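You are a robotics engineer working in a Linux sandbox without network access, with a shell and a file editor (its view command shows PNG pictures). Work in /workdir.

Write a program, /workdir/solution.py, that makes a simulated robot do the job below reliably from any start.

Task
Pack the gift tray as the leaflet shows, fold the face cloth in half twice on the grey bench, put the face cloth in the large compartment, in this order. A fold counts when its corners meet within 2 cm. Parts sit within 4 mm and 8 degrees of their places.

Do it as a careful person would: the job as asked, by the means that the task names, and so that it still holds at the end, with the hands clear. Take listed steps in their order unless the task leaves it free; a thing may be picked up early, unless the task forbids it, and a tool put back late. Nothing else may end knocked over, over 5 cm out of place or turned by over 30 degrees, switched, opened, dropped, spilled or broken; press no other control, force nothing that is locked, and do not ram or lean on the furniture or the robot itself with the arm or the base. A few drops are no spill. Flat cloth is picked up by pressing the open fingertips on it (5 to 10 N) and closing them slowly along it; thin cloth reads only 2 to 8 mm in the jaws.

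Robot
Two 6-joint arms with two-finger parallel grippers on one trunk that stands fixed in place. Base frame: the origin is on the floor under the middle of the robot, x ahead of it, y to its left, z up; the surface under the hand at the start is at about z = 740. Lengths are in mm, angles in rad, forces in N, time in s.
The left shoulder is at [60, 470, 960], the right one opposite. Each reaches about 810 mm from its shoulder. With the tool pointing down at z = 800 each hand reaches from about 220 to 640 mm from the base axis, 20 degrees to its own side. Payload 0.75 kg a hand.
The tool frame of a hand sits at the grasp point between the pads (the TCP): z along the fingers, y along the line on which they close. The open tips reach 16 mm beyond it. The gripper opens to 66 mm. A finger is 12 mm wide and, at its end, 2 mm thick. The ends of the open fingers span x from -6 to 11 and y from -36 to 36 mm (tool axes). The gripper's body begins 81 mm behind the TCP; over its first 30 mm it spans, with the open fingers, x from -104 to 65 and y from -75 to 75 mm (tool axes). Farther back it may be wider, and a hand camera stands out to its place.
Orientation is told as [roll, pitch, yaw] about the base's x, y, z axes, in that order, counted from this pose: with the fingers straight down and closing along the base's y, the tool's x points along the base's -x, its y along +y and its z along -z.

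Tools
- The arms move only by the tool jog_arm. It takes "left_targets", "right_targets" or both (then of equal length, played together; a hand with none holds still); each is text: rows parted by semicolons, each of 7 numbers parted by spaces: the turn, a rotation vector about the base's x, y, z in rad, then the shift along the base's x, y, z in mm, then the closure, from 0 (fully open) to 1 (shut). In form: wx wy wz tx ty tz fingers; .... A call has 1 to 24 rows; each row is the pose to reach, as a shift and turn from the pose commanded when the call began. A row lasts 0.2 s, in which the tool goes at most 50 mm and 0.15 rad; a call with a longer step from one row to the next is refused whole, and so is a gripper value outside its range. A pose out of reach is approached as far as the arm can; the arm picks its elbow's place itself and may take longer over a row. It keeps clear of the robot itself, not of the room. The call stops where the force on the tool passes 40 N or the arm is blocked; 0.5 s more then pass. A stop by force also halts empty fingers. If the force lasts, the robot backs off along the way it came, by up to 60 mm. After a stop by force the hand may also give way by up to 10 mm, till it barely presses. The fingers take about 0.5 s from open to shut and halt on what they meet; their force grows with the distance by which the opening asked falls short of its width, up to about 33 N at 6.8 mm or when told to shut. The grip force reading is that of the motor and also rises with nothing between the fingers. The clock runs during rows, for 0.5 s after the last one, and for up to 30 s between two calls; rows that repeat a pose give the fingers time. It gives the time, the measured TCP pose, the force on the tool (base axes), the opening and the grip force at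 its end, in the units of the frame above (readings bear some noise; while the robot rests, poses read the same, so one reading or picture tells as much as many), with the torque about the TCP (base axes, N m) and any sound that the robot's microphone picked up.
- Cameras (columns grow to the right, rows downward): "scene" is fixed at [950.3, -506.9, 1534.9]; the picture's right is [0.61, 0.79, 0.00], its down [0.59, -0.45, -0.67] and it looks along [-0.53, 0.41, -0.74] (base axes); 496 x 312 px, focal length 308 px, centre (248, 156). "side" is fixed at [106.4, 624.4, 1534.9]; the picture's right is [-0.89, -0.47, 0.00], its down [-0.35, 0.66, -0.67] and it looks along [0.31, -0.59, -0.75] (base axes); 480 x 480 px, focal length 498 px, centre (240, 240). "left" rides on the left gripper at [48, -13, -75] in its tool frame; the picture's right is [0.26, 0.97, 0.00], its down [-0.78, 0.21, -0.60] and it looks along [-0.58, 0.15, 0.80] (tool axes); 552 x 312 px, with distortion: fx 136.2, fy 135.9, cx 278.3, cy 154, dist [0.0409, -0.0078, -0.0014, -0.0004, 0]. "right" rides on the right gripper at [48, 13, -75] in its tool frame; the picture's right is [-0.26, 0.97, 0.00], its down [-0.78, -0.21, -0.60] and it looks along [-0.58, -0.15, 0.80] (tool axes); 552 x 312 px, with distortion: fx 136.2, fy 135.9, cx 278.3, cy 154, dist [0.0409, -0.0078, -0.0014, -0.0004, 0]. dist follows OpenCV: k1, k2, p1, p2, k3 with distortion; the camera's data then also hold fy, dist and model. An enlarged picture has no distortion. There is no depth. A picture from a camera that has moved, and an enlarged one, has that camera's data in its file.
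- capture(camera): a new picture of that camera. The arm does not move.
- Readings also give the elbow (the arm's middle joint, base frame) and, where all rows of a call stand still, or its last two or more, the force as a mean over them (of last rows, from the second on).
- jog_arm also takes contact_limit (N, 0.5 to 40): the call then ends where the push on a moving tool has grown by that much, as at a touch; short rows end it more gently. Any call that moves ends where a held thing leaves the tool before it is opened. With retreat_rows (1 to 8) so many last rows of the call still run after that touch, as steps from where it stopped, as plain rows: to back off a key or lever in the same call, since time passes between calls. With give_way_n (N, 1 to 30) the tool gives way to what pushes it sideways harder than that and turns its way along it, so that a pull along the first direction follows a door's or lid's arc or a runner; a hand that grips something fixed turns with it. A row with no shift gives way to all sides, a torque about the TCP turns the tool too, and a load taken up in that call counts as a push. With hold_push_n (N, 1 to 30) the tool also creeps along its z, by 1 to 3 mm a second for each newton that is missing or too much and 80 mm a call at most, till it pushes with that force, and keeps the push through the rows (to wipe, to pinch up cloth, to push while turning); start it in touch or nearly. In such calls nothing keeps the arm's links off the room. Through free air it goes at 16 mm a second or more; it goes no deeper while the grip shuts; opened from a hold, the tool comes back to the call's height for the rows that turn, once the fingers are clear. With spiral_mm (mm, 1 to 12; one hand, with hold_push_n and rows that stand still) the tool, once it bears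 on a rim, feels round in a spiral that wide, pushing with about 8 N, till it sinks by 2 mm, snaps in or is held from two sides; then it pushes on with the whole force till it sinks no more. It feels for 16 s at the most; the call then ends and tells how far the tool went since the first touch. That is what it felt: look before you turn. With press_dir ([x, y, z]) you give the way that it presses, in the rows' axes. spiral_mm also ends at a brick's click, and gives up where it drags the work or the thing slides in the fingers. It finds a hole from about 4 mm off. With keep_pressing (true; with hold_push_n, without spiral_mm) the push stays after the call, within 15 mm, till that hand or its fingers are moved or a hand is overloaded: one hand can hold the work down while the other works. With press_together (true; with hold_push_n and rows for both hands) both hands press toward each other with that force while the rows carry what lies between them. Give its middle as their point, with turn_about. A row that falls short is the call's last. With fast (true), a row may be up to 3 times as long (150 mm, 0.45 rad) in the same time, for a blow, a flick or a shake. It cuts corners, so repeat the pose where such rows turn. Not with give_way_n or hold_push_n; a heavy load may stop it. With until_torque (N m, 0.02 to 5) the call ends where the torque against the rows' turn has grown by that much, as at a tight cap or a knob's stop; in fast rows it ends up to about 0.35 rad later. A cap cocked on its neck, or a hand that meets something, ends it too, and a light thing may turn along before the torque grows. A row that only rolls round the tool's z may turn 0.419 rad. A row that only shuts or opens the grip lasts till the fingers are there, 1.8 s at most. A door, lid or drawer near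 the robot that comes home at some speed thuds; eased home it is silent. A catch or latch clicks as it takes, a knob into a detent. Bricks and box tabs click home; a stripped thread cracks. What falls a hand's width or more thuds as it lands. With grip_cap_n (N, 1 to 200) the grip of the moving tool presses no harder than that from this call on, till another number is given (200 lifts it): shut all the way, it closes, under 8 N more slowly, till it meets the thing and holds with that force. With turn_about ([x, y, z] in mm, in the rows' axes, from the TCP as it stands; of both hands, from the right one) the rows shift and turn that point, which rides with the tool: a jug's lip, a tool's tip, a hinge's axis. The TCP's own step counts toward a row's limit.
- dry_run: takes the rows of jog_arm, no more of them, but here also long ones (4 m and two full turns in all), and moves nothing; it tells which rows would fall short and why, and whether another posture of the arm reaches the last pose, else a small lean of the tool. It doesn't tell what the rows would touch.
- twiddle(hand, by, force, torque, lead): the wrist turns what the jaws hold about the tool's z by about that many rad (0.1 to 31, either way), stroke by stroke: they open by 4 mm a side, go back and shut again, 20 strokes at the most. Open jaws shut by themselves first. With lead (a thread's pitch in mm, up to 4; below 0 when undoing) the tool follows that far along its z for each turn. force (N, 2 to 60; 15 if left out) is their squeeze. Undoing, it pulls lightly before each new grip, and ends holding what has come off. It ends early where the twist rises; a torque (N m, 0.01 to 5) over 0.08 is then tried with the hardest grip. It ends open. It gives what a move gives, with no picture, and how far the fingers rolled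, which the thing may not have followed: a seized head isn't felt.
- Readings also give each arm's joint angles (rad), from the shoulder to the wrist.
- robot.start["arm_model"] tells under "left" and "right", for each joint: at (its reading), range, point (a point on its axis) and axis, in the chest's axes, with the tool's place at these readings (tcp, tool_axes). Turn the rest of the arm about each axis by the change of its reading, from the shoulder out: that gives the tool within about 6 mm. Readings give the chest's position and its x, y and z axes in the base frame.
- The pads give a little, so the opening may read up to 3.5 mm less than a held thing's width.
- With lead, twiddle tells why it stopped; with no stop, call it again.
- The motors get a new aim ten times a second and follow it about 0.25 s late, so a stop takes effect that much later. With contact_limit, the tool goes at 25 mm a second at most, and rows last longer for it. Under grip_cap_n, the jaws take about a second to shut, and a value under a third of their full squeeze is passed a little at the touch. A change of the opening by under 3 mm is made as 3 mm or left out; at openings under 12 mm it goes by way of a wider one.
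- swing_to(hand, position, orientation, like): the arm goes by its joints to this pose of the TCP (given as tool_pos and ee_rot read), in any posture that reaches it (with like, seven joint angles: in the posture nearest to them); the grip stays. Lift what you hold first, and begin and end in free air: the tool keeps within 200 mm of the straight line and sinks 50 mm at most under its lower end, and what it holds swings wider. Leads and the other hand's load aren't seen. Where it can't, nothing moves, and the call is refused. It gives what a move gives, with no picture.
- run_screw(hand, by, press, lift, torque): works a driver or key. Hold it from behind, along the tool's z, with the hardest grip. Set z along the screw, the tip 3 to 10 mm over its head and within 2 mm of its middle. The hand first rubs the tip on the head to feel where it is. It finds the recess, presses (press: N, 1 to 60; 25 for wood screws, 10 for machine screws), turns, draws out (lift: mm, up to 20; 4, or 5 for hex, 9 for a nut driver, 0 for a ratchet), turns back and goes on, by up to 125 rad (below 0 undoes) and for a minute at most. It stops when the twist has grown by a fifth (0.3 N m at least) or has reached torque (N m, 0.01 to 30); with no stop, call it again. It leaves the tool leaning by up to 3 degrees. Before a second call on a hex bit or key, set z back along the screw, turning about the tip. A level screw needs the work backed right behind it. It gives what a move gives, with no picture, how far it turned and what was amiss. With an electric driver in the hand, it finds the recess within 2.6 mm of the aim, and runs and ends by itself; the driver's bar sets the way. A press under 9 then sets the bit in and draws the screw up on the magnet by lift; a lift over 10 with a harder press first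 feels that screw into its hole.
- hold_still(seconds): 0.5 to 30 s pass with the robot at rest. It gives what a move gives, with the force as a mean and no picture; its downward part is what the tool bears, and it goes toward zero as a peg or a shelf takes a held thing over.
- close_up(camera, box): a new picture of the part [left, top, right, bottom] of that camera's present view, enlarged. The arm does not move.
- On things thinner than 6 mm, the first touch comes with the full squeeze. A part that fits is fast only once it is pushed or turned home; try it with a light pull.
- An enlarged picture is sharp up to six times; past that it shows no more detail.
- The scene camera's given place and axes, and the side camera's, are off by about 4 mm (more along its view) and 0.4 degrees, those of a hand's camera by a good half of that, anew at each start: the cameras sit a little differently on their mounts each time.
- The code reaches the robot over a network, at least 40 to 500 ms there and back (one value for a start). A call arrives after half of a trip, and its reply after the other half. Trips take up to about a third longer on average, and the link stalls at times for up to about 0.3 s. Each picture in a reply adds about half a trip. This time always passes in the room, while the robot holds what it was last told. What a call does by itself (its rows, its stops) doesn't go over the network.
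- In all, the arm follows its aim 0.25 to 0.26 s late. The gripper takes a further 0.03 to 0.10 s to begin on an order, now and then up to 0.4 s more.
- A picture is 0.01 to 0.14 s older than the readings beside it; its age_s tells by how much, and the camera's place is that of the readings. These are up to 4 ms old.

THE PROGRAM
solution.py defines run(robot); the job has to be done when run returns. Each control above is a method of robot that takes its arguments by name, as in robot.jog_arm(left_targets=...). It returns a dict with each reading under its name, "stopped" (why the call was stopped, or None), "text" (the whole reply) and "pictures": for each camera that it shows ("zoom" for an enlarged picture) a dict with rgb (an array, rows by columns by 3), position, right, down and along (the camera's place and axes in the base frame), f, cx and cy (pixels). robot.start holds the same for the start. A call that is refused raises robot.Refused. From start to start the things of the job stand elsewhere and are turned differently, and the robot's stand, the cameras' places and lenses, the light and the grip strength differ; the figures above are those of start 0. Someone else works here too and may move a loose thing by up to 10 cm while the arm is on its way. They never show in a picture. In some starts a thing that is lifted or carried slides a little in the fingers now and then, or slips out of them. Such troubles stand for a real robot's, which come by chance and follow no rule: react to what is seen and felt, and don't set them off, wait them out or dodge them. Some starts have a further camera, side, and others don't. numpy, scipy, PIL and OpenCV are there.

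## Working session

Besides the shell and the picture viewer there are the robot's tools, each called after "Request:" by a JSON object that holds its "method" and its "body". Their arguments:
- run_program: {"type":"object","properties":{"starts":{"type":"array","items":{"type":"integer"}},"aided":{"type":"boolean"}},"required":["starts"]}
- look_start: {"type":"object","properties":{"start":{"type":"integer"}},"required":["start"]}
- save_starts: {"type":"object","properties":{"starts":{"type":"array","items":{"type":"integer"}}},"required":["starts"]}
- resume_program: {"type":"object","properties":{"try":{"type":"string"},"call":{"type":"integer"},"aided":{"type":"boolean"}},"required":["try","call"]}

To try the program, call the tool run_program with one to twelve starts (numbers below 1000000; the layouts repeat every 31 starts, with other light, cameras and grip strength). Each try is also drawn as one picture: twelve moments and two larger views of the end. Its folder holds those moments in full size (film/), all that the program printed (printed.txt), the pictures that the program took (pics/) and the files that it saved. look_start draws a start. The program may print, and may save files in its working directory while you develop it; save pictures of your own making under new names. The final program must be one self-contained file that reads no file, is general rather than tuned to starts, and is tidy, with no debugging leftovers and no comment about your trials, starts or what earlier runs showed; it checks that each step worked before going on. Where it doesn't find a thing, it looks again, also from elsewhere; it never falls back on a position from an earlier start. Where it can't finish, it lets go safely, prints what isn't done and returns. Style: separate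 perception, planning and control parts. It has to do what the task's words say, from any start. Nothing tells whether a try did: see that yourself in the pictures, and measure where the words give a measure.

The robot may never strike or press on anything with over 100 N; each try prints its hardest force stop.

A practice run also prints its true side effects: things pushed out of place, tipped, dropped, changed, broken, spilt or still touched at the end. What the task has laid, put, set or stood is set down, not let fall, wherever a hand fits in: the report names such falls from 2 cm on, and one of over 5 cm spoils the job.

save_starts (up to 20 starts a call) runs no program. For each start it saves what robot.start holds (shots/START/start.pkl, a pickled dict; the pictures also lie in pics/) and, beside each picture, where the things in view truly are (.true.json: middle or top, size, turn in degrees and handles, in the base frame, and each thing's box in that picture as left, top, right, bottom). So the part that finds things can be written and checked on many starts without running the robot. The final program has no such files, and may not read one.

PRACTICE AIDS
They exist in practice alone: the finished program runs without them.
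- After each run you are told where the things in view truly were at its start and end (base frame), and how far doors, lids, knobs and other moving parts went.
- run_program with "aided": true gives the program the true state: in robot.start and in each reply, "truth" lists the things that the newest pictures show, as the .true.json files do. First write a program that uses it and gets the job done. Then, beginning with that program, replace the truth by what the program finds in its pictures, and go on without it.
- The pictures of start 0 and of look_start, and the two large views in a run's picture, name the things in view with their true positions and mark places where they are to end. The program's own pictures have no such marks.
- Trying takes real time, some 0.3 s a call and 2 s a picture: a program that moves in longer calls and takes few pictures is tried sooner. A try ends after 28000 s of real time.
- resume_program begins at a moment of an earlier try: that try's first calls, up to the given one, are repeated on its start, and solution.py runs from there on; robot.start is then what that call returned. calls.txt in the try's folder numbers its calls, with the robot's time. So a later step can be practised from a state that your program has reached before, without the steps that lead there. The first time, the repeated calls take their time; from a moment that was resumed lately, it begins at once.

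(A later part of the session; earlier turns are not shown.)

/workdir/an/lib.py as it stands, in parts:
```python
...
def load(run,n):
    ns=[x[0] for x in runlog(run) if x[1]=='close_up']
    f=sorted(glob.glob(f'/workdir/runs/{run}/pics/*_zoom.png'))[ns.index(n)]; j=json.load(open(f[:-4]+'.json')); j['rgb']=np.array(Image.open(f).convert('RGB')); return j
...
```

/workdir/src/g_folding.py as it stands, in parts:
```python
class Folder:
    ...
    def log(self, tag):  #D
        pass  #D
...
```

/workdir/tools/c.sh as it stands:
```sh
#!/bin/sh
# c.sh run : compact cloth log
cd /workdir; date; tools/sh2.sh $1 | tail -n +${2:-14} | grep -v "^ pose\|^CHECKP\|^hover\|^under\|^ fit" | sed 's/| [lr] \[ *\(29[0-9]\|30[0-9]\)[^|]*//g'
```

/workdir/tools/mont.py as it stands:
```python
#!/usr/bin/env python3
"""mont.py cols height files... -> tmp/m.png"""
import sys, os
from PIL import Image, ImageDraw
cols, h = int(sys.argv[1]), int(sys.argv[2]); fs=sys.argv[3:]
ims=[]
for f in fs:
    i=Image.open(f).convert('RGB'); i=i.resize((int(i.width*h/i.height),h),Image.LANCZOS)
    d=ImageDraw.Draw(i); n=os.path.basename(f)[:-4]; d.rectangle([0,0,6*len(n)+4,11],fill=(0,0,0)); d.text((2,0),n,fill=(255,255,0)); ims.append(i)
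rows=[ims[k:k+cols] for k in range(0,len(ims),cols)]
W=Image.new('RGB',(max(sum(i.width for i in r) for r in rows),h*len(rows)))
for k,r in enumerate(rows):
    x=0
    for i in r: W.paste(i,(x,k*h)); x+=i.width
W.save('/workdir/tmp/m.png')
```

```bash
cd /workdir && cat src/g_folding.py
```

```text
class Folder:
    """Folds the cloth twice and lays it in the tray."""

    HEM, INSIDE, SPAN, BIAS, PRESS = 16.0, 8.0, 208.0, 6.0, 11.0

    def __init__(self, cell):
        self.cell, self.world, self.eyes, self.motion = cell, cell.world, cell.eyes, cell.motion
        self.hands = (cell.right, cell.left)
        self.folds, self.trails, self.centre = 0, 0, None

    def log(self, tag):  #D
        pass  #D
  #D
    def run(self):
        """Looks the cloth over before each step, and goes back a step where it does not lie as it should."""
        for _ in range(16):
            outline = self.look_over() if self.folds else None
            self.log("STATE%d" % self.folds)
            if self.folds == 0:
                self.folds = int(self.take_hem(self.find_hem()) and self.fold_once())
            elif not is_folded(outline, self.folds):
                self.folds -= 1
                if self.folds == 0:
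                    self.loosen()
            elif self.folds == 1:
                self.fold_twice(outline)
                self.folds = 2
            elif in_compartment(outline, self.world.place_of(self.cell.tray)):
                return
            else:
                self.stow(*outline.box())
            self.let_go()
        raise Trouble("the face cloth did not stay folded")

    @property
    def site(self):
        """Where the middle of the once folded cloth's open edge is to lie."""
        return np.array([self.cell.front + 134, max(-50.0, self.cell.beside + 185)])

    @property
    def middle(self):
        """A place between the arms round which there is room for the loose cloth."""
        return np.maximum(self.site, [0, 15])

    def outline(self, hand, centre, radius, layers=1):
        view = self.eyes.look(hand.name, np.r_[centre, BENCH] + ring(radius, 0))
        return ClothOutline(view, self.world.camera(view), centre, radius, BENCH + LAYER * (layers + 0.5) / 2)

    def corner_near(self, hand, expected, radius, arm=30):
        """The corner that the hand sees nearest to the expected one, or None."""
        found = [corner for corner in self.outline(hand, expected.place, radius + 60).corners(arm)
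                 if norm(corner.place - expected.place) < radius and abs(wrap(corner.yaw - expected.yaw)) < 0.7]
        print("  near", hand.name, expected.place, [(c.place, np.degrees(c.yaw), c.flaw) for c in found])  #D
        return min(found, key=lambda corner: norm(corner.place - expected.place) / 10 + corner.flaw, default=None)

    def locate(self):
        """The middle of the cloth, looked for from more places until it is seen."""
        cell = self.cell
        plan = Plan(WORK_AREA[0] - 60, WORK_AREA[1] + 60, 6.0)
        for number in range(4):
            poses = {hand: lookouts(hand.name)[number if number < 3 or hand is cell.right else 0] for hand in self.hands}
            for hand in self.hands[::-1]:
                if number:
                    cell.travel(hand, poses[hand])
                else:
                    cell.rest(hand)
            mask = covered_bench(self.world, [self.eyes.look(name) for name in HANDS], plan, ["purple"])
            if mask.sum() * plan.cell ** 2 > 6000:
                return np.median(plan.places[mask], axis=0)
        raise Trouble("the face cloth was not found")

    def survey(self, hand, centre, layers=1, yaw=None):
        """The cloth's whole outline as a hand sees it from above."""
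        self.cell.rest(*[other for other in self.hands if other is not hand])
        pose = viewpoint(hand.arm, centre, 250, yaw)
        self.cell.travel(hand, reachable(hand.arm, pose + np.r_[25 * tool_frame(pose)[:3, 0], 0, 0, 0]), Hand.WIDEST)
        return self.outline(hand, centre, 230, layers)

    def look_over(self):
        """The folded cloth's outline as the hand that is to take it next sees it."""
        cell = self.cell
        hand, yaw = cell.right, np.pi * (self.folds == 1)
        if self.folds == 2:
            cell.rest(cell.left)
            cell.look_at_tray()
        for attempt in range(3):
            outline = self.survey(hand, self.centre, 2 * self.folds, yaw)
            print("  box", outline.area, outline.area > 6000 and outline.box()[1], outline.clear.mean())  #D
            seen = outline.points.mean(axis=0) if outline.area > 6000 else self.locate()
            moved, self.centre = norm(seen - self.centre), seen
            if moved < 35 and (attempt or is_folded(outline, self.folds)):
                break
        return outline

    def pinch(self, hand, pose, gap, height):
        """Presses the open fingertips on the cloth and closes them along it. Returns where, or None if they miss it."""
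        self.motion.set_jaws({hand: gap})
        free = hand.push
        while height > -13:
            if self.motion.follow({hand: [np.r_[pose[:2], BENCH + height, pose[3:]]]}, step=8, press=True):
                return None
            self.log("down")
            lacking = self.PRESS - (hand.push - free)
            if lacking < 2 or hand.pose[2] - BENCH - height > 11:
                break
            height -= np.clip(lacking / 2, 2, 5)
        touched = hand.pose[:2]
        self.motion.set_jaws({hand: 0.0}, rows=8)
        self.motion.set_jaws({hand: 0.0})
        self.log("pinched")
        return touched if self.holding(hand) else None

    def scoop(self, hand, place, inward):
        """Slides one fingertip along the bench under a fold, and brings the other one down on top of it."""
        gap = 58.0
        hover = scoop_pose(hand.arm, place, inward, -12, gap, BENCH + 7)
        self.cell.travel(hand, raised(hover, 25), gap)
        self.motion.follow({hand: [hover]}, step=9)
        self.motion.settle({hand: hover}, 2.5, 1)
        self.log("hover")
        under = scoop_pose(hand.arm, place, inward, 18, gap, BENCH + 7 + hand.pose[2] - hover[2])
        if self.motion.follow({hand: [under]}, step=4, hold_push_n=1.5, press_dir=[0, 0, -1]):
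            return False
        self.log("under")
        level = hand.pose[2] - gap / 2 * np.sin(SCOOP_LEAN)
        self.motion.follow({hand: [scoop_pose(hand.arm, place, inward, 38, 12, level + 3)]}, step=3, gaps={hand: 12.0})
        self.motion.set_jaws({hand: 0.0}, rows=2)
        self.log("scooped")
        return self.holding(hand)

    @staticmethod
    def holding(*hands):
        return all(1.2 < hand.opening < 40 and hand.gap == 0 for hand in hands)

    def release(self, *hands, gap=30.0, rows=5):
        self.motion.set_jaws({hand: gap for hand in hands}, rows=rows)
        self.log("open")
        self.motion.follow({hand: [raised(hand.pose, 25), reachable(hand.arm, raised(hand.pose, 70))] for hand in hands},
                           step=14)
        self.log("free")

    def let_go(self):
        """Frees the hands if a step has failed. Cloth that hangs from a hand is laid down first."""
        for hand in sorted(self.hands, key=self.holding):
            if hand.gap < 20 or hand.pose[2] < BENCH + 45:  #D
                self.log("FAILED")
            if self.holding(hand) and hand.pose[2] > BENCH + 45:
                if self.folds == 0 and not self.holding(*self.hands):
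                    self.trail(hand)
                    continue
                holders = [other for other in self.hands if self.holding(other)]
                self.motion.follow({other: [reachable(other.arm, raised(other.pose, BENCH + 30 - other.pose[2]))]
                                    for other in holders}, step=14)
            if hand.gap < 20 or hand.pose[2] < BENCH + 45:
                self.release(hand, gap=45.0)

    def take_edge(self, hand, corner, side):
        """Pinches the side edge by a corner, having looked at it from high and from close above."""
        def pose(height):
            return edge_pose(hand.arm, corner, side, self.INSIDE, self.HEM, BENCH + height, 0.12)

        for height, radius in ((120, 110), (44, 25)):
            self.cell.travel(hand, pose(height), Hand.WIDEST)
            corner = self.corner_near(hand, corner, radius)
            if corner is None:
                return False
        return self.pinch_at(hand, pose(0), 36.0, 1) is not None

    def pinch_at(self, hand, pose, gap, layers):
        hover = raised(pose, 18 + LAYER * layers)
        self.cell.go(hand, [raised(hover, 12), hover], step=12, gaps={hand: gap})
        self.motion.settle({hand: hover}, 2.0)
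        return self.pinch(hand, pose, gap, 5.0 * layers - 8)

    def take_heap(self, place, gap):
        """Pinches the cloth at a place with the hand that reaches it best, and returns that hand."""
        cell = self.cell
        poses = {hand: best_pose(hand.arm, place, BENCH + 12, hand.arm.bearing(place) + np.array([0, -0.5, 0.5]),
                                 cell.far, hand.pose) for hand in self.hands}
        hand = min(self.hands, key=lambda hand: poses[hand][1])
        cell.rest(*[other for other in self.hands if other is not hand])
        cell.travel(hand, raised(poses[hand][0], 70), Hand.WIDEST)
        self.pinch(hand, poses[hand][0], gap, 10.0)
        return hand

    def drag(self, grip, shift, turned, gap=Hand.WIDEST):
        """Grips the cloth at a place and slides it over the bench."""
        hand = self.take_heap(grip, gap)
        if self.holding(hand):
            here = hand.pose
            end = make_pose(here[:2] + shift, here[2] + 2, here[3] + turned, here[4:])
            self.cell.go(hand, [reachable(hand.arm, end)], step=16)
            self.log("dragged")
        self.release(hand, gap=60.0)

    def trail(self, hand):
        """Lets the cloth hang from one hand and draws it out on the bench."""
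        first, last = trail_ends(hand.name, self.middle, self.trails)
        self.trails += 1
        self.cell.rest(*[other for other in self.hands if other is not hand])
        here = hand.pose

        def pose(place, height):
            return reachable(hand.arm, make_pose(place, BENCH + height, here[3]))

        self.cell.go(hand, [pose(here[:2], max(200, here[2] - BENCH)), pose(here[:2], 380), pose(first, 380)], step=30)
        self.log("hung")
        self.cell.go(hand, [pose(first, 345), pose(first + 0.85 * (last - first), 70), pose(last, 22)], step=22)
        self.log("trailed")
        self.release(hand, gap=45.0)

    def loosen(self):
        """Takes the cloth up and draws it out, so that other parts of it show."""
        hand = self.take_heap(self.locate(), 44.0)
        if self.holding(hand):
            self.trail(hand)
        else:
            self.release(hand, gap=45.0)

    def find_hem(self):
        """Brings two neighbouring corners to where the hands can take them, and returns them."""
        goal = self.middle + [35, 0]
        for _ in range(8):
            centre = self.locate()
            outlines = [self.survey(hand, centre) for hand in self.hands[::-1]]
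            pair = corner_pair([outline.corners() for outline in outlines])
            print("pair", [[(c.place, np.degrees(c.yaw), c.flaw) for c in cs] for cs in [o.corners() for o in outlines] + [pair or []]])  #D
            self.log("pair")
            if pair is None:
                self.loosen()
                continue
            line, middle = pair[1].place - pair[0].place, (pair[0].place + pair[1].place) / 2
            turned = wrap(np.pi / 2 - angle_of(line))
            if norm(middle - goal) < 60 and abs(turned) < 0.45:
                return pair
            grip = middle + 72 * heading(angle_of(line) + np.pi / 2)
            turned = np.clip(turned, -1.3, 1.3)
            self.drag(grip, goal + 72 * heading(angle_of(line) + turned + np.pi / 2) - grip, turned)
        raise Trouble("the face cloth could not be laid out")

    def take_hem(self, pair):
        """Pinches both ends of a hem."""
        right, left = self.hands
        self.cell.rest(left)
        if not self.take_edge(right, pair[0], -1):
            return False
        aside = reachable(right.arm, make_pose(right.pose, BENCH + 22, np.pi, (0, 0.5)))
        self.cell.go(right, [raised(right.pose, 14), aside])
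        self.log("aside")
        return self.holding(right) and self.take_edge(left, pair[1], 1) and self.holding(right)

    def spread(self, ends, span, *stations, step=25):
        """Moves both hands with the hem through stations. Tells whether they got there with it."""
        paths = {hand: [hem_pose(hand.arm, ends, OWN_SIDE[hand.name], span, *station) for station in stations]
                 for hand in self.hands}
        stopped = self.motion.follow(paths, step=step)
        self.log("spread")
        return not stopped and self.holding(*self.hands)

    def lay_lower_half(self):
        """Hangs the cloth from the held hem and lays its lower half on the bench, anew if that lies askew.

        Returns the lower corners, or None if the hem was lost.
        """
        wanted = [Corner(self.site + [0, side * CLOTH / 2], yaw) for side, yaw in ((-1, np.pi / 2), (1, np.pi))]
        ends = [corner.place for corner in wanted]
        if not self.spread(ends, self.SPAN - 28, (-15, 130, 0.1)):
            return None
        for attempt in range(3):
            span, ahead = self.SPAN + 8 + 5 * attempt, 20 * attempt
            if not (self.spread(ends, span, (0, 220, 0.2), (-30, 325, 0.2), (-65 - ahead, 305, 0.2)) and self.spread(
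                    ends, span, (-15 - ahead, 250, 0.2), (83, 190, 0.2), (150, 120, 0.2), (110, 120, 0.2), (60, 85, 0.25))):
                return None
            lower = [self.corner_near(hand, corner, 70, 26) for hand, corner in zip(self.hands, wanted)]
            if all(lower) and lies_straight(*lower):
                break
        return [seen or corner for seen, corner in zip(lower, wanted)]

    def fold_once(self):
        """Lays the held hem on the opposite one, a little to the left, since the next fold draws it to the right."""
        self.log("HEM")
        lower = self.lay_lower_half()
        if lower is None:
            return False

        def ends():
            return [corner.place + self.BIAS * np.array([0.35 * side, 1]) for corner, side in zip(lower, (-1, 1))]

        if not self.spread(ends(), self.SPAN, (self.HEM + 12, 45, 0.1), step=12):
            return False
        lower = [self.corner_near(hand, corner, 30, 26) or corner for hand, corner in zip(self.hands, lower)]
        if not self.spread(ends(), self.SPAN, (self.HEM, 17, 0.0), step=12):
            return False
        self.release(*self.hands)
        self.centre = np.mean(ends(), axis=0) - [CLOTH / 4, 0]
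        return True

    def fold_twice(self, outline):
        """Lays the right end of the once folded cloth on its left end, moving along the first fold."""
        hand = self.cell.right
        first, last = fold_ends(outline)
        way = unit(last - first)

        def pose(place, height, lean):
            return reachable(hand.arm, make_pose(place, BENCH + height, angle_of(way) + np.pi / 2, lean * way), angle_of(way))

        for height, reach in ((120, 30), (50, 12)):
            self.cell.travel(hand, pose(first + 12 * way, height, 0.24), Hand.WIDEST)
            first = self.outline(hand, first, 80, 2).edge_at(first, -way, 70, reach)
            print("  first", first, np.degrees(angle_of(way)))  #D
        touched = self.pinch_at(hand, pose(first + 12 * way, 0, 0.24), 46.0, 2)
        if touched is None:
            return
        start = hand.pose[:2]

        def over(*stations):
            flap = (touched - first) @ way + 8.5 + 1.5 * hand.opening
            path = [pose(start + share * ((last - start) @ way - flap) * way, height, 0.24 - 0.44 * share)
                    for share, height in stations]
            moved = self.cell.go(hand, path, step=15)
            self.log("arc")
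            return path[-1] if moved and self.holding(hand) else None

        if over((0.05, 60), (0.25, 102), (0.5, 118), (0.6, 114)) is None:
            return
        last = self.outline(hand, last, 80, 2).edge_at(last, way, 70, 30)
        print("  last", last)  #D
        end = over((0.8, 92), (0.95, 55), (1, 26))
        if end is None:
            return
        self.motion.settle({hand: end}, 2.0, 1)
        self.motion.follow({hand: [hand.pose + np.r_[14 * way, 6, 0, 0, 0]]}, step=3, gaps={hand: 30.0})
        self.log("open")
        self.cell.go(hand, [raised(hand.pose, 30), raised(hand.pose, 70)], step=14)
        self.log("free")
        self.centre = last - CLOTH / 4 * way

    def stow(self, corners, sides):
        """Takes the stack by its last fold, and draws it over the tray's wall into the large compartment."""
        cell, hand = self.cell, self.cell.right
        if not self.scoop(hand, (corners[0].place + corners[3].place) / 2, corners[0].yaw):
            return
        start, end = hand.pose, self.world.place_of(cell.tray) @ frame(LARGE_COMPARTMENT)

        def pose(place, height, yaw, lean):
            return reachable(hand.arm, make_pose(place, BENCH + height, yaw, lean * heading(yaw + np.pi / 2)))

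        def inside(*stations):
            return [pose(apply(end, np.array([0, y, 0])), height, yaw_of(end), lean) for y, height, lean in stations]

        gate = inside((205, 45, 0.55))[0]
        steer = np.clip(wrap(angle_of(start[:2] - gate[:2]) - np.pi / 2), -0.45, 0.45)
        approach = [pose(start[:2] + share * (gate[:2] - start[:2]), height, steer, 0.6) for share, height in ((0.25, 35), (0.8, 40))]
        for path in (approach + [gate], inside((150, 62, 0.5), (70, 62, 0.5)), inside((10, 45, 0.45), (-34, 26, 0.45))):
            moved = cell.go(hand, path, step=18)
            self.log("stow")
            self.centre = hand.pose[:2] + [0, 35]
            if not (moved and self.holding(hand)):
                return
        self.motion.set_jaws({hand: 32.0}, rows=4)
        cell.go(hand, [drawn_back(hand.pose, 30), raised(drawn_back(hand.pose, 45), 50)], step=16)
        self.log("free")
```

```bash
cd /workdir && cat exp/dbg.py exp/spy2.py exp/ck.py exp/g2.py tools/sh2.sh an/rel.py an/seat.py
```

```text
# ---- experiment helpers
import sys, time, pickle
from PIL import Image
np.set_printoptions(precision=2, suppress=True, linewidth=200)
D = np.radians
LIMIT = [800, 1800]
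class Spy:
    """wraps robot: logs calls, keeps truth"""
    def __init__(s, robot):
        s.r = robot; s.start = robot.start; s.Refused = robot.Refused; s.n = 0; s.truth = robot.start.get('truth'); s.log = []; s.t = robot.start.get('t', 0); s.t0 = time.time(); s.last = robot.start
    def __getattr__(s, name):
        def f(**k):
            if s.n > LIMIT[0] or time.time() - s.t0 > LIMIT[1]: raise RuntimeError('debug limit')
            r = getattr(s.r, name)(**k); s.n += 1
            if r.get('truth'): s.truth = r['truth']
            if 't' in r: s.t = r['t']
            if 'left_tool_pos' in r: s.last = r
            s.log.append((s.n, name, k, {a: b for a, b in r.items() if a != 'pictures'}))
            if r.get('stopped'): print('STOP', s.n, r['stopped'])
            for l in r.get('text','').split('\n'):
                if 'out of reach' in l or 'short' in l or 'sound' in l: print('NOTE', s.n, l[:200])
            return r
        return f
    def thing(s, name, k=0): return [x for x in s.truth if x['name'] == name][k]
    def zoom(s, cam, P, radius, name):
        c = s.start['pictures'][cam]
        d = np.array(P) - c['position']; z = d @ c['along']
        u = c['cx'] + c['f'] * (d @ c['right']) / z; v = c['cy'] + c['f'] * (d @ c['down']) / z; r = c['f'] * radius / z
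        H, W = c['rgb'].shape[:2]
        p = s.close_up(camera=cam, box=[float(x) for x in (max(0, u - r), max(0, v - r), min(W, u + r), min(H, v + r))])['pictures']['zoom']
        Image.fromarray(p['rgb']).save('z%03d_%s.png' % (s.n, name))
    def done(s):
        pickle.dump(s.log, open('log.pkl', 'wb')); print('real %.0f sim %.0f' % (time.time() - s.t0, s.t)); sys.stdout.flush()
class FakeWorld:
    def __init__(s, start, model):
        s.arms = {h: Arm(model[h], np.array([0, 0, 960.])) for h in HANDS}; s.joints = {}; s.openings = {}
    def joint_offsets(s, h): return np.zeros(6)
    def tool(s, h): return s.arms[h].tool_at(s.joints[h])
_look=Eyes.look
def _spy_look(self,camera,points=None,margin=12):
    v=_look(self,camera,points,margin); v.n=self.robot.n; v.truth=self.robot.truth; return v
Eyes.look=_spy_look
def _draw(w,view,ths,mean,bp,k=2):
    im=cv2.resize((255*(view.rgb/255).clip(0,1)**.7).astype(np.uint8),None,fx=k,fy=k,interpolation=cv2.INTER_CUBIC)
    for P,u,n,o,*_ in w.edges(view,ths,mean,.5,bp):
        for a,b in zip(u,o): cv2.circle(im,(int((a[0]*k+k/2-.5)*8),int((a[1]*k+k/2-.5)*8)),9,(0,255,0) if abs(b)<1 else (255,255,0) if abs(b)<1.5 else (255,0,0),-1,cv2.LINE_AA,3)
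    return im
_fit=World.fit; _cnt=[0]; FITS=[]
def _spy_fit(self,view,things,reaches,guess=None,by_pattern=True):
    m,S,q=_fit(self,view,things,reaches,guess,by_pattern); c=m-self.belief.mean; _cnt[0]+=1
    txt=''
    for t in things:
        if t.shape is FINGERS or not view.truth: continue
        own=t.base@nudge(self.part(t,m)); P=self.arms[t.holder].tool_at(self.joints[t.holder]+self.joint_offsets(t.holder,m))@own if t.holder else own
        cen=apply(P,np.array([0,0,t.shape.size[2]/2])); tr=[np.array(x['centre']) for x in view.truth if x['name']==t.shape.name]
        if tr: txt+=' err %s'%(cen-min(tr,key=lambda x:norm(x-cen))).round(1)
    print('   fit n%d %s %s q=%s surprise %.0f%s'%(view.n,view.camera,[t.shape.name[-5:] for t in things],np.round(q,2),c@np.linalg.solve(self.belief.spread,c),txt)); sys.stdout.flush()
    Image.fromarray(_draw(self,view,things,m,by_pattern)).save('f%03d_%03d.jpg'%(view.n,_cnt[0]),quality=88)
    FITS.append((view.n,view.camera,view.focal,view.centre,[(t.shape.name,T,t.holder) for t,T in zip(things,self.to_camera(view,things,m))],None,q))
    return Fit(m,S,q)
World.fit=_spy_fit

# ---- checkpoints
def ck_dump(cell,stage):
    b=cell.motion.robot; w=cell.world; r=cell.motion.call('hold_still',seconds=0.5)
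    names=[k for k in w.belief.blocks if not isinstance(k,Thing)]; idx=np.concatenate([w.belief.blocks[k] for k in names+[cell.tray]])
    s={k:v for k,v in b.start.items() if k not in('text','truth')}; s['pictures']={k:{a:(c.shape if a=='rgb' else c) for a,c in p.items()} for k,p in s['pictures'].items()}
    d=dict(t=r['t'],j=list(r['right_joint angles']),stage=stage,start=s,names=names,mean=w.belief.mean[idx],spread=w.belief.spread[np.ix_(idx,idx)],tray=cell.tray.base,
        contents=[(t.shape.name,p) for t,p in cell.tray.contents.items()],hands={n:(h.lead,h.gap,h.pressing) for n,h in cell.motion.hands.items()},n=b.n)
    pickle.dump(d,open('ck_%s.pkl'%stage,'wb')); print('CHECKPOINT',stage,'own call',b.n,'t',r['t']); sys.stdout.flush()
def ck_load(robot):
    import base64,zlib
    now=robot.start; all_=pickle.loads(zlib.decompress(base64.b64decode(CKS)))
    d=min(all_,key=lambda d:abs(d['t']-now.get('t',0))+100*norm(np.array(d['j'])-now['right_joint angles']) if 't' in now else 0)
    b=Spy(robot); s=d['start']
    for p in s['pictures'].values(): p['rgb']=np.zeros(p['rgb'],np.uint8)
    b.start=s; cell=Cell(b); w=cell.world
    for h in cell.motion.hands.values(): h.read(now); h.lead,h.gap,h.pressing=d['hands'][h.name]
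    w.belief=Belief()
    for k in d['names']+[cell.tray]: w.belief.fade(k,0,np.zeros(6))
    w.belief.mean,w.belief.spread=d['mean'],d['spread']; cell.tray.base=d['tray']
    shapes={x.name:x for x in(DISH,RACK,SOAP,LIGHT)}
    for n,p in d['contents']: cell.tray.contents[Thing(shapes[n])]=p
    print('RESUMED',d['run'],d['stage'],d['t'],now.get('t'))
    return b,cell,d['stage']
def _cor(s,tag=''):
    b=s.motion.robot; l=b.last; c=[x for x in b.truth or [] if x['name']=='face cloth']; txt=''
    if c:
        C=np.array(c[0]['own_corners']); txt='%s %s %s'%(C.astype(int).tolist(),c[0]['lies_open'],c[0]['top_z'])
        d=norm(C[:,None,:2]-C[:,:2])
        if d.max()<90: o=np.argsort(C[:,2]); txt='%s rel %s %s %s SPREAD %.0f'%(C[o[0]].astype(int).tolist(),(C[o[1:]]-C[o[0]]).astype(int).tolist(),c[0]['lies_open'],c[0]['top_z'],d.max())
    print('%-8s n%d t%.0f'%(tag,b.n,b.t),txt,*['| %s %s o%.1f Fz%.0f'%(h.name[0],h.pose.round(1)[:3],h.opening,l[h.name+'_wrist_force'][2]) for h in s.hands[::-1] if h.pose[2]<1000 or h.opening<30]); sys.stdout.flush()
Folder.log=_cor
def shot(cell,name,P,r=170):
    b=cell.motion.robot; b.zoom('side' if 'side' in b.start['pictures'] else 'scene',P,r,name)
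_outline=Folder.outline
def _spy_outline(s,hand,centre,radius,layers=1):
    keep=[]; look=s.eyes.look
    s.eyes.look=lambda *a,**k:(keep.append(look(*a,**k)),keep[-1])[1]
    try: o=_outline(s,hand,centre,radius,layers)
    finally: del s.eyes.look
    v=keep[0]; cam=s.world.camera(v); n=s.motion.robot.n
    pickle.dump((v.rgb.round().clip(0,255).astype(np.uint8),cam,v.focal,v.centre,v.truth),open('v%03d_%s.pkl'%(n,hand.name),'wb'))
    plan=Plan(centre-radius,centre+radius,radius/150); z=BENCH+LAYER*(layers+.5)/2
    im=np.nan_to_num(plan.drawn(v,cam,v.rgb,z)); im=np.ascontiguousarray((255*(im/255).clip(0,1)**.7).astype(np.uint8)[:300,:300])
    for p,cl in zip(o.points,o.clear): im[tuple(((p-plan.low)/plan.cell).round().astype(int)[::-1].clip(0,299))]=(255,255,0) if cl else (255,0,0)
    for c in [x for x in v.truth or [] if x['name']=='face cloth']:
        for k,p in enumerate(c['own_corners']): cv2.circle(im,tuple(int(a) for a in (p[:2]-plan.low)/plan.cell),3,(255,0,0) if k>1 else (0,255,0),1)
    raw=cv2.resize((255*(v.rgb/255).clip(0,1)**.7).astype(np.uint8),(531,300))
    Image.fromarray(np.hstack([im.transpose(1,0,2)[::-1,::-1],raw])).save('o%03d_%s.jpg'%(n,hand.name),quality=90)
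    return o
Folder.outline=_spy_outline
def staged(f):
    def run(robot):
        sys.stdout=open('out.txt','w')
        if robot.start.get('t',0)>1 or 'arm_model' not in robot.start: b,cell,stage=ck_load(robot)
        else: b=Spy(robot); cell=Cell(b); stage=None
        try: f(cell,stage)
        except Exception:
            import traceback; traceback.print_exc(file=sys.stdout)
        pickle.dump(FITS,open('fits.pkl','wb')); b.done()
    return run
@staged
def run(cell,stage):
    f=Folder(cell); L,R=cell.left,cell.right
    if stage=='hem': f.fold_once(); f.folds=1
    else: f.folds=1+(stage=='twice'); f.centre=f.site-[68,-68*(f.folds-1)]
    if f.folds==1:
        o=f.look_over(); f.log('STATE1'); assert f.fold_twice(o); f.folds=2
    o=f.look_over(); f.log('STATE2'); f.stow(*o.box()); cell.rest(R); f.log('STATE2')
_log=Folder.log
def _log2(s,tag):
    _log(s,tag)
    if tag=='HEM': ck_dump(s.cell,'hem')
    if tag in('scooped',):
        h=min(s.hands,key=lambda h:h.pose[2]); v=s.motion.robot.close_up(camera=h.name,box=[150,60,420,260])['pictures']['zoom']; Image.fromarray(v['rgb']).save('z%03d_%s.png'%(s.motion.robot.n,tag))
    if tag in('stow','STATE1','STATE2','FAILED','pair','hung'):
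        c=[x for x in s.motion.robot.truth or [] if x['name']=='face cloth']
        shot(s.cell,tag,c[0]['centre'] if c else (*(s.site if s.centre is None else s.centre),760),260 if tag in('FAILED','hung') else 200)
Folder.log=_log2
def _after(name,stage):
    g=getattr(Folder,name)
    def h(s,*a):
        r=g(s,*a)
        if r: ck_dump(s.cell,stage)
        return r
    setattr(Folder,name,h)
_after('fold_once','once'); _after('fold_twice','twice')
def _log3(s,tag):
    _log2(s,tag)
    if s.folds==1 and tag in('pinched','open','free'):
        h=min(s.hands,key=lambda h:h.pose[2]); print('   pose',h.pose)
        v=s.motion.robot.close_up(camera=h.name,box=[120,20,440,260])['pictures']['zoom']; Image.fromarray(v['rgb']).save('z%03d_%s.png'%(s.motion.robot.n,tag))
Folder.log=_log3
#!/bin/sh
# sh2.sh run [grep -v pattern]
cd /workdir; cat runs/$1/out.txt | sed 's/np.float64//g; s/array//g; s/\([0-9]\.[0-9]\)[0-9]*/\1/g; s/  */ /g' | cut -c1-${W:-200}
import re,sys,numpy as np
np.set_printoptions(precision=1,suppress=True,linewidth=200)
key=sys.argv[1]
for r in sys.argv[2:]:
    L=open('runs/%s/out.txt'%r).read().split('\n'); out=[]; first=[]
    for k,l in enumerate(L):
        m=re.match(r"   fit n(\d+) (\w+) \['(.....)', ' tray'\] q=\[([\d. ]+)\].*err \[(.*)\] err \[(.*)\]",l)
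        if m and m[3].strip()==key and L[k+1].startswith('seated'):
            e=np.array(m[5].split(),float)-np.array(m[6].split(),float); out.append('%s:%s'%(m[1],e))
        m=re.match(r"   fit n(\d+) (\w+) \['(.....)'\] q=\[([\d. ]+)\]",l)
        if m and m[3].strip()==key and float(m[4])<.97: first.append(m[1]+':'+m[4])
    print(r[4:],*out); 
    if key=='soap': print('      ',*first[:12])
import sys,pickle,numpy as np
np.set_printoptions(precision=1,suppress=True,linewidth=200)
def last_truth(run):
    L=pickle.load(open(f'/workdir/runs/{run}/log.pkl','rb')); 
    for n,name,k,r in L[::-1]:
        t=r.get('truth') or []
        names=[x['name'] for x in t]
        if 'gift tray' in names and names.count('tea light')==2 and 'guest soap' in names and 'soap dish' in names: return n,t
for run in sys.argv[1:]:
    x=last_truth(run)
    if not x: print(run,'none'); continue
    n,t=x
    if run==sys.argv[1]: print([x for x in t if x['name'] in('gift tray','guest soap')])
    tr=[x for x in t if x['name']=='gift tray'][0]; print(run,n,tr['centre'],tr.get('turn_deg'))
    for x in t:
        if x['name'] in('soap dish','slatted rack','guest soap','tea light'): print('   ',x['name'],np.array(x['centre'])-[*tr['centre'][:2],740],x.get('turn_deg'))
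```

```bash
cd /workdir && ls runs | tail -30 && tools/c.sh 052_start16 | tail -50 | cut -c1-260
```

```text
039_start14
040_start14
041_start14
042_start14
043_start14
044_start14
045_start14
046_start14
047_start14
048_start14
049_start2
049_start6
050_start2
050_start6
051_start10
051_start2
051_start8
051_start9
052_start10
052_start12
052_start13
052_start16
052_start17
052_start18
052_start19
052_start20
052_start21
052_start25
052_start30
052_start9
pair n287 t466 [[379, 117, 745], [342, 29, 743], [405, -96, 743], [485, 129, 746]] 0.3 796.0 | r [375. -20.4 973.2] o65.8 Fz-3
 near right [411.6 -99.6] [(([413.2, -99.1]), (27.4), (0.6)), (([345.6, -12.7]), (-10.5), (1.4))]
 near right [413.2 -99.1] [(([412.9, -98.5]), (27.3), (0.1))]
down n295 t476 [[379, 117, 745], [342, 29, 743], [406, -96, 743], [485, 129, 746]] 0.3 796.0 | r [411.7 -80.8 742.1] o37.4 Fz11
down n296 t477 [[379, 117, 745], [342, 29, 743], [407, -96, 743], [485, 129, 746]] 0.3 796.0 | r [412.8 -79.9 742.1] o37.4 Fz14
pinched n298 t481 [[379, 117, 745], [342, 29, 743], [415, -87, 750], [485, 129, 746]] 0.3 797.0 | r [418.8 -78.5 742.8] o3.8 Fz7
aside n299 t484 [[380, 116, 744], [342, 30, 743], [422, -80, 764], [489, 125, 746]] 0.3 795.0 | r [418.4 -79.3 756.5] o2.8 Fz-5
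 near left [494.8 128.8] [(([496.5, 121.6]), (181.9), (0.8))]
 near left [496.5 121.6] [(([497.1 , 121.5]), (182.2), (0.5))]
down n307 t497 [[380, 115, 743], [342, 30, 743], [422, -81, 766], [490, 122, 748]] 0.3 795.0 | l [482.1 112. 745.1] o36.4 Fz14 | r [418.8 -80.2 758.7] o2.8 Fz-4
pinched n309 t501 [[384, 114, 745], [342, 30, 743], [422, -81, 767], [481, 111, 760]] 0.3 795.0 | l [485.3 106. 744.6] o3.1 Fz8 | r [418.8 -80.2 759.4] o2.8 Fz-3
HEM n309 t501 [[384, 114, 745], [342, 30, 743], [422, -81, 767], [481, 111, 760]] 0.3 795.0 | l [485.3 106. 744.6] o3.1 Fz8 | r [418.8 -80.2 759.4] o2.8 Fz-3
spread n311 t504 [[396, 64, 752], [330, -10, 744], [429, -135, 875], [420, 46, 875]] 0.3 875.0 | l [424.8 38.9 859.4] o2.8 Fz-5 | r [ 426.1 -135.9 867.5] o2.8 Fz-5
spread n312 t508 [[527, 59, 810], [468, -191, 834], [482, -158, 1060], [475, 65, 1070]] 0.2 1070.0 | l [ 481.2 58. 1054.9] o2.8 Fz-6 | r [ 479.2 -158.1 1051.9] o2.8 Fz-5
spread n313 t512 [[409, 65, 743], [369, -209, 743], [353, -159, 836], [341, 62, 842]] 0.4 842.0 | l [349.3 55.8 825.6] o2.8 Fz2 | r [ 351.3 -159.2 826.6] o2.8 Fz2
 near right [ 411.7 -186. ] [(([ 376.3, -209.8]), (79.2), (0.4))]
 near left [411.7 86. ] [(([418.8, 62. ]), (173.4), (0.1))]
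spread n316 t515 [[409, 65, 743], [369, -209, 743], [355, -168, 793], [382, 49, 801]] 0.4 801.0 | l [385.5 41.9 785. ] o2.8 Fz2 | r [ 352.2 -166.6 785.6] o2.8 Fz2
 near right [ 376.3 -209.8] [(([ 376.5, -210.2]), (79.5), (0.3))]
 near left [418.8 62. ] [(([417.2 , 60.6]), (173.0), (0.2))]
spread n319 t518 [[414, 59, 744], [369, -209, 743], [366, -169, 764], [395, 42, 771]] 0.4 773.0 | l [398.2 35.4 756.6] o2.8 Fz2 | r [ 362.3 -167.7 756.2] o2.8 Fz3
open n320 t520 [[414, 60, 743], [369, -209, 743], [363, -181, 763], [406, 54, 772]] 0.4 775.0 | l [398.8 35.3 755.4] o29.7 Fz1 | r [ 363.9 -167.5 756.4] o30.1 Fz2
free n321 t522 [[414, 60, 743], [369, -209, 743], [370, -194, 751], [411, 67, 753]] 0.5 774.0 | l [399.1 38.6 818.5] o29.7 Fz-5 | r [ 364.6 -170.7 822.2] o30.1 Fz-5
 box 38088.0 [139.4 289.6] 1.0
STATE1 n326 t533 [[414, 60, 743], [369, -209, 743], [370, -194, 751], [411, 67, 753]] 0.5 774.0 | r [336.6 -68. 989.1] o65.8 Fz-4
 first [ 324.3 -203.3] 84.1
 first [ 324.3 -203.5] 84.1
down n335 t543 [[414, 60, 743], [372, -209, 743], [373, -196, 754], [411, 68, 753]] 0.5 766.0 | r [ 324.7 -188.6 746.4] o46.9 Fz16
pinched n337 t554 [[410, 55, 743], [361, -215, 743], [378, -201, 756], [406, 62, 753]] 0.4 767.0 | r [ 329.3 -183. 746.6] o7.3 Fz11
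arc n338 t558 [[410, 55, 743], [347, -87, 840], [392, -25, 857], [406, 62, 753]] 0.2 877.0 | r [339.9 -47.5 851.3] o6.6 Fz-1
 last [352.2 69.2 ]
arc n340 t561 [411, 55, 743] rel [[-4, 7, 10], [-9, 9, 27], [-58, -55, 42]] 0.2 798.0 SPREAD 82 | r [351.7 38.6 766.4] o6.6 Fz3
open n342 t564 [410, 55, 743] rel [[-3, 7, 7], [-8, 14, 13], [-4, -16, 41]] 0.2 796.0 SPREAD 30 | r [353.7 44.1 768.8] o29.7 Fz1
NOTE 343 right hand out of reach, approached as far as the arm can: row 6 (row 6: joint 2 at its end (1 is at the shoulder); short by 5.0 mm and 0.0 rad)
free n344 t567 [410, 55, 743] rel [[-3, 7, 6], [-8, 14, 11], [3, -13, 25]] 0.2 787.0 SPREAD 29 | r [345.8 33.9 842. ] o29.7 Fz0
 box 21717.0 [152.4 154.4] 1.0
STATE2 n349 t578 [410, 55, 743] rel [[-3, 7, 6], [-8, 14, 11], [3, -13, 25]] 0.2 787.0 SPREAD 29 | r [319.4 -20.3 987.4] o63.7 Fz-5
scooped n355 t588 [411, 60, 743] rel [[-4, 7, 6], [-9, 14, 11], [2, -13, 25]] 0.2 786.0 SPREAD 29 | r [344.3 -31.4 753.6] o8.8 Fz7
stow n357 t596 [520, -52, 743] rel [[-5, 6, 7], [-12, 10, 12], [8, -12, 25]] 0.2 800.0 SPREAD 30 | r [ 484.4 -159.5 771.4] o8.4 Fz-5
stow n358 t598 [543, -193, 743] rel [[-4, 7, 4], [-9, 11, 8], [7, -8, 32]] 0.2 834.0 SPREAD 25 | r [ 485.4 -282.2 806.4] o8.4 Fz-5
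stow n359 t601 [546, -290, 747] rel [[-3, 6, 7], [-6, 8, 12], [6, -16, 26]] 0.2 798.0 SPREAD 27 | r [ 484.7 -390.6 769.7] o8.4 Fz1
free n361 t604 [546, -290, 747] rel [[-3, 6, 7], [-6, 8, 12], [6, -16, 25]] 0.2 782.0 SPREAD 27 | r [ 481.5 -411.7 856.7] o31.8 Fz-5
 box 21652.0 [155.0 150.2 ] 0.7
STATE2 n365 t609 [546, -290, 747] rel [[-3, 6, 7], [-6, 8, 12], [6, -16, 25]] 0.2 782.0 SPREAD 27 | r [ 467.6 -355.2 989.5] o65.8 Fz-4
seated [ 1.2 -0.5] raw [ 0.9 -0.7 1.3] -0.7 1.8 tilt 0.0
seated [-0.9 -1.7] raw [-1.0 -0.8 4.5] 0.0 5.6 tilt 0.0
seated [-0.6 -0.2 ] raw [-0.7 0.0 2.4] 0.0 3.3 tilt 0.0
ALL DONE
END n373 t618 [546, -290, 747] rel [[-3, 6, 7], [-6, 8, 12], [6, -16, 25]] 0.2 782.0 SPREAD 27 
real 1125 sim 618
```

```bash
cd /workdir && for k in dish rack soap; do python3 an/rel.py $k 052_start{10,12,13,16,17,18,19,20,25,30} | grep start; echo; done; grep -n "seated" -B1 runs/052_start30/out.txt | cut -c1-170 | head -30
```

```text
start10 62:[ 1.  -2.  -0.7]
start12 52:[ 0.2 -0.7  0.9]
start13 57:[-1.2  0.1  4.3] 76:[0.5 0.5 3.9] 95:[ 1.1 -0.2  2. ]
start16 85:[0.1 1.1 1.5]
start17 65:[ 1.1 -0.7  1.7]
start18 64:[0.5 3.3 2.5]
start19 82:[0.4 1.4 1.1] 101:[-1.   2.3  2.6] 124:[-0.6  1.7  3.2]
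start20 68:[0.6 1.1 2.9] 83:[ 0.3  1.8 -2.5]
start25 61:[ 0.6 -2.5  0.5]
start30 62:[ 0.2 -0.4  0. ]

start10 100:[-0.1 -0.6 -1.3]
start12 96:[ 0.4 -1.3  1.1]
start13 138:[1.1 1.1 0.9] 181:[0.7 0.3 0.9] 198:[1.1 1.1 0.9]
start16 131:[0.3 1.5 0.8]
start17 109:[0.4 0.1 0.9] 130:[ 0.3 -0.1  1. ]
start18 105:[0.1 3.7 0.9]
start19 161:[-0.6  3.6  0.8] 178:[0.1 4.4 0.8]
start20 147:[1.  1.8 0.7] 168:[1.2 1.9 0.7]
start25 104:[ 0.  -1.7  0.9]
start30 101:[-0.2 -0.5  0.8]

start10 150:[ 1.3  1.7 -2.5] 237:[ 1.2  0.6 -1.1] 354:[-7.5  0.  -1. ] 359:[ 0.3  0.8 -2.4]
start12 125:[ 4.5 10.5 -5.4] 146:[ 1.1 -0.5  0.6] 249:[ 1.2 -0.9  0.6] 361:[ 1.2 -1.2  0.7]
start13 241:[1.2 1.2 0. ] 315:[1.3 2.5 0.6] 433:[1.4 2.5 0.5]
start16 175:[-0.2  1.9  0.1] 254:[-0.2  1.8  0.5] 370:[-0.3  1.6  0.2]
start17 180:[ 0.2 -0.9 -1.2] 288:[ 0.5 -1.5 -1.1] 420:[ 0.6 -1.6 -1.2]
start18 151:[ 0.6  3.  -0.7] 246:[ 0.8  1.6 -1.1]
start19 229:[ 0.2  3.7 -0.7] 249:[ 0.5  2.9 -0.7] 339:[ 0.8  1.  -1.3] 455:[ 0.7  0.8 -1.1]
start20 208:[0.6 1.1 0. ] 296:[ 1.   0.6 -0.8] 428:[-7.3  0.5 -1.3] 433:[ 0.2  0.6 -0.3]
start25 147:[ 0.8 -0.3 -0.9] 230:[ 1.   0.1 -1.7] 369:[ 1.  -0.2 -1.6]
start30 127:[ 1.3  3.4 -2.3] 215:[ 1.9  1.3 -2.3] 333:[ 1.9  0.7 -3. ]

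41-   fit n62 right [' dish', ' tray'] q=[0.91 1.  ] surprise 0 err [ 3.7 -1.1  0. ] err [ 3.5 -0.7 -0. ]
42:seated [0.57 1.55] raw [0.39 1.55 0.05] 0.0 0.4 tilt 0.01
--
84-   fit n101 right [' rack', ' tray'] q=[0.91 1.  ] surprise 1 err [ 3.7 -1.1  0.7] err [ 3.9 -0.6 -0.1]
85:seated [-0.77  0.62] raw [-0.98  0.09  1.33] -0.7 1.6 tilt 0.006
--
108-   fit n127 right [' soap', ' tray'] q=[1. 1.] surprise 2 err [ 4.5  2.2 -2.4] err [ 3.2 -1.2 -0.1]
109:seated [-1.43 -0.75] raw [-1.81 -0.26 -1.25] 0.3 -0.5 tilt 0.024
--
140-   fit n167 right ['light', ' tray'] q=[0.94 0.81] surprise 0 err [ 4.  -0.4 -0. ] err [ 3.  -1.7 -0.1]
141:seated [-0.98  0.04] raw [-0.68 -0.13  0.27] 0.0 0.5 tilt 0.014
--
177-   fit n212 right ['light', ' tray'] q=[0.98 1.  ] surprise 0 err [ 2.6 -0.9  0.6] err [ 2.5 -1.  -0.1]
178:seated [-0.44  0.88] raw [-0.66  0.7   0.55] 0.0 0.7 tilt 0.007
--
180-   fit n215 right [' soap', ' tray'] q=[1.   0.89] surprise 9 err [ 4.7  0.6 -2.4] err [ 2.8 -0.7 -0.1]
181:seated [-1.24 -2.47] raw [-0.73 -2.13 -1.22] 0.3 -0.2 tilt 0.027
182-   fit n216 right ['light', ' tray'] q=[0.97 0.99] surprise 3 err [ 3.5 -0.4  1.8] err [ 3.  -0.3 -0.1]
183:seated [-1.4  -1.77] raw [-1.55 -1.73  2.14] 0.0 2.9 tilt 0.043
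184-   fit n217 right ['light', ' tray'] q=[0.98 0.95] surprise 2 err [ 2.8 -0.4  1.9] err [ 3.1 -0.7 -0.1]
185:seated [-0.52  1.45] raw [-0.84  1.25  1.9 ] 0.0 2.2 tilt 0.018
--
256-   fit n333 right [' soap', ' tray'] q=[1.   0.91] surprise 2 err [ 5.   0.4 -3.1] err [ 3.1 -0.3 -0.1]
257:seated [-1.27 -2.94] raw [-0.79 -2.67 -1.92] 0.3 -1.0 tilt 0.024
258-   fit n334 right ['light', ' tray'] q=[0.95 0.99] surprise 2 err [ 3.9 -0.3  1.2] err [ 3.3 -0.1 -0.1]
259:seated [-1.36 -1.78] raw [-1.5  -1.83  1.56] 0.0 2.2 tilt 0.034
260-   fit n335 right ['light', ' tray'] q=[0.98 0.9 ] surprise 1 err [ 3.1 -0.5  1.6] err [ 3.4 -0.2 -0.1]
261:seated [-0.56  0.77] raw [-0.89  0.76  1.56] 0.0 2.0 tilt 0.022
```

```bash
cd /workdir && python3 tools/mont.py 2 420 runs/052_start30/f127_* runs/052_start30/f215_* runs/052_start19/f178_* runs/052_start18/f105_* ; python3 an/seat.py 052_start30 | tail -6; python3 -c "
import pickle,numpy as np
L=pickle.load(open('runs/052_start30/log.pkl','rb'))
for n,name,k,r in L:
    if n in(127,215):
        for x in r['truth']: print(n,x['name'],x.get('centre'),x.get('turn_deg'),x.get('size'))
"
```

```text
052_start30 336 [477.0, -352.0, 754.0] None
    soap dish [-93.   1.  13.] None
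    slatted rack [-94.   0.  19.] None
    guest soap [-96.  -4.  42.] None
    tea light [-95. -81.  16.] None
    tea light [-94.  80.  16.] None
127 soap dish [384.0, -351.0, 753.0] None [102.0, 58.0, 18.0]
127 slatted rack [383.0, -352.0, 759.0] None [88.0, 48.0, 23.0]
127 guest soap [381.0, -356.0, 782.0] None [66.0, 44.0, 22.0]
127 tea light [513.0, 113.0, 752.0] None [38.0, 38.0, 24.0]
127 tea light [562.0, 316.0, 752.0] None [38.0, 38.0, 24.0]
127 face cloth [537.0, -23.0, 762.0] None None
127 grey bench None None [1240.0, 790.0]
127 large compartment None None [212.0, 182.0]
127 gift tray [477.0, -352.0, 754.0] None [220.0, 290.0, 28.0]
215 soap dish [384.0, -351.0, 753.0] None [102.0, 58.0, 18.0]
215 slatted rack [383.0, -352.0, 759.0] None [88.0, 48.0, 23.0]
215 guest soap [381.0, -356.0, 782.0] None [66.0, 44.0, 22.0]
215 tea light [382.0, -433.0, 756.0] None [38.0, 38.0, 24.0]
215 tea light [383.0, -272.0, 756.0] None [38.0, 38.0, 24.0]
215 face cloth [537.0, -23.0, 762.0] None None
215 grey bench None None [1240.0, 790.0]
215 large compartment None None [212.0, 182.0]
215 gift tray [477.0, -352.0, 754.0] None [220.0, 290.0, 28.0]
215 gift leaflet [784.0, -144.0, 873.0] None [420.0, 193.0, 265.0]
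```

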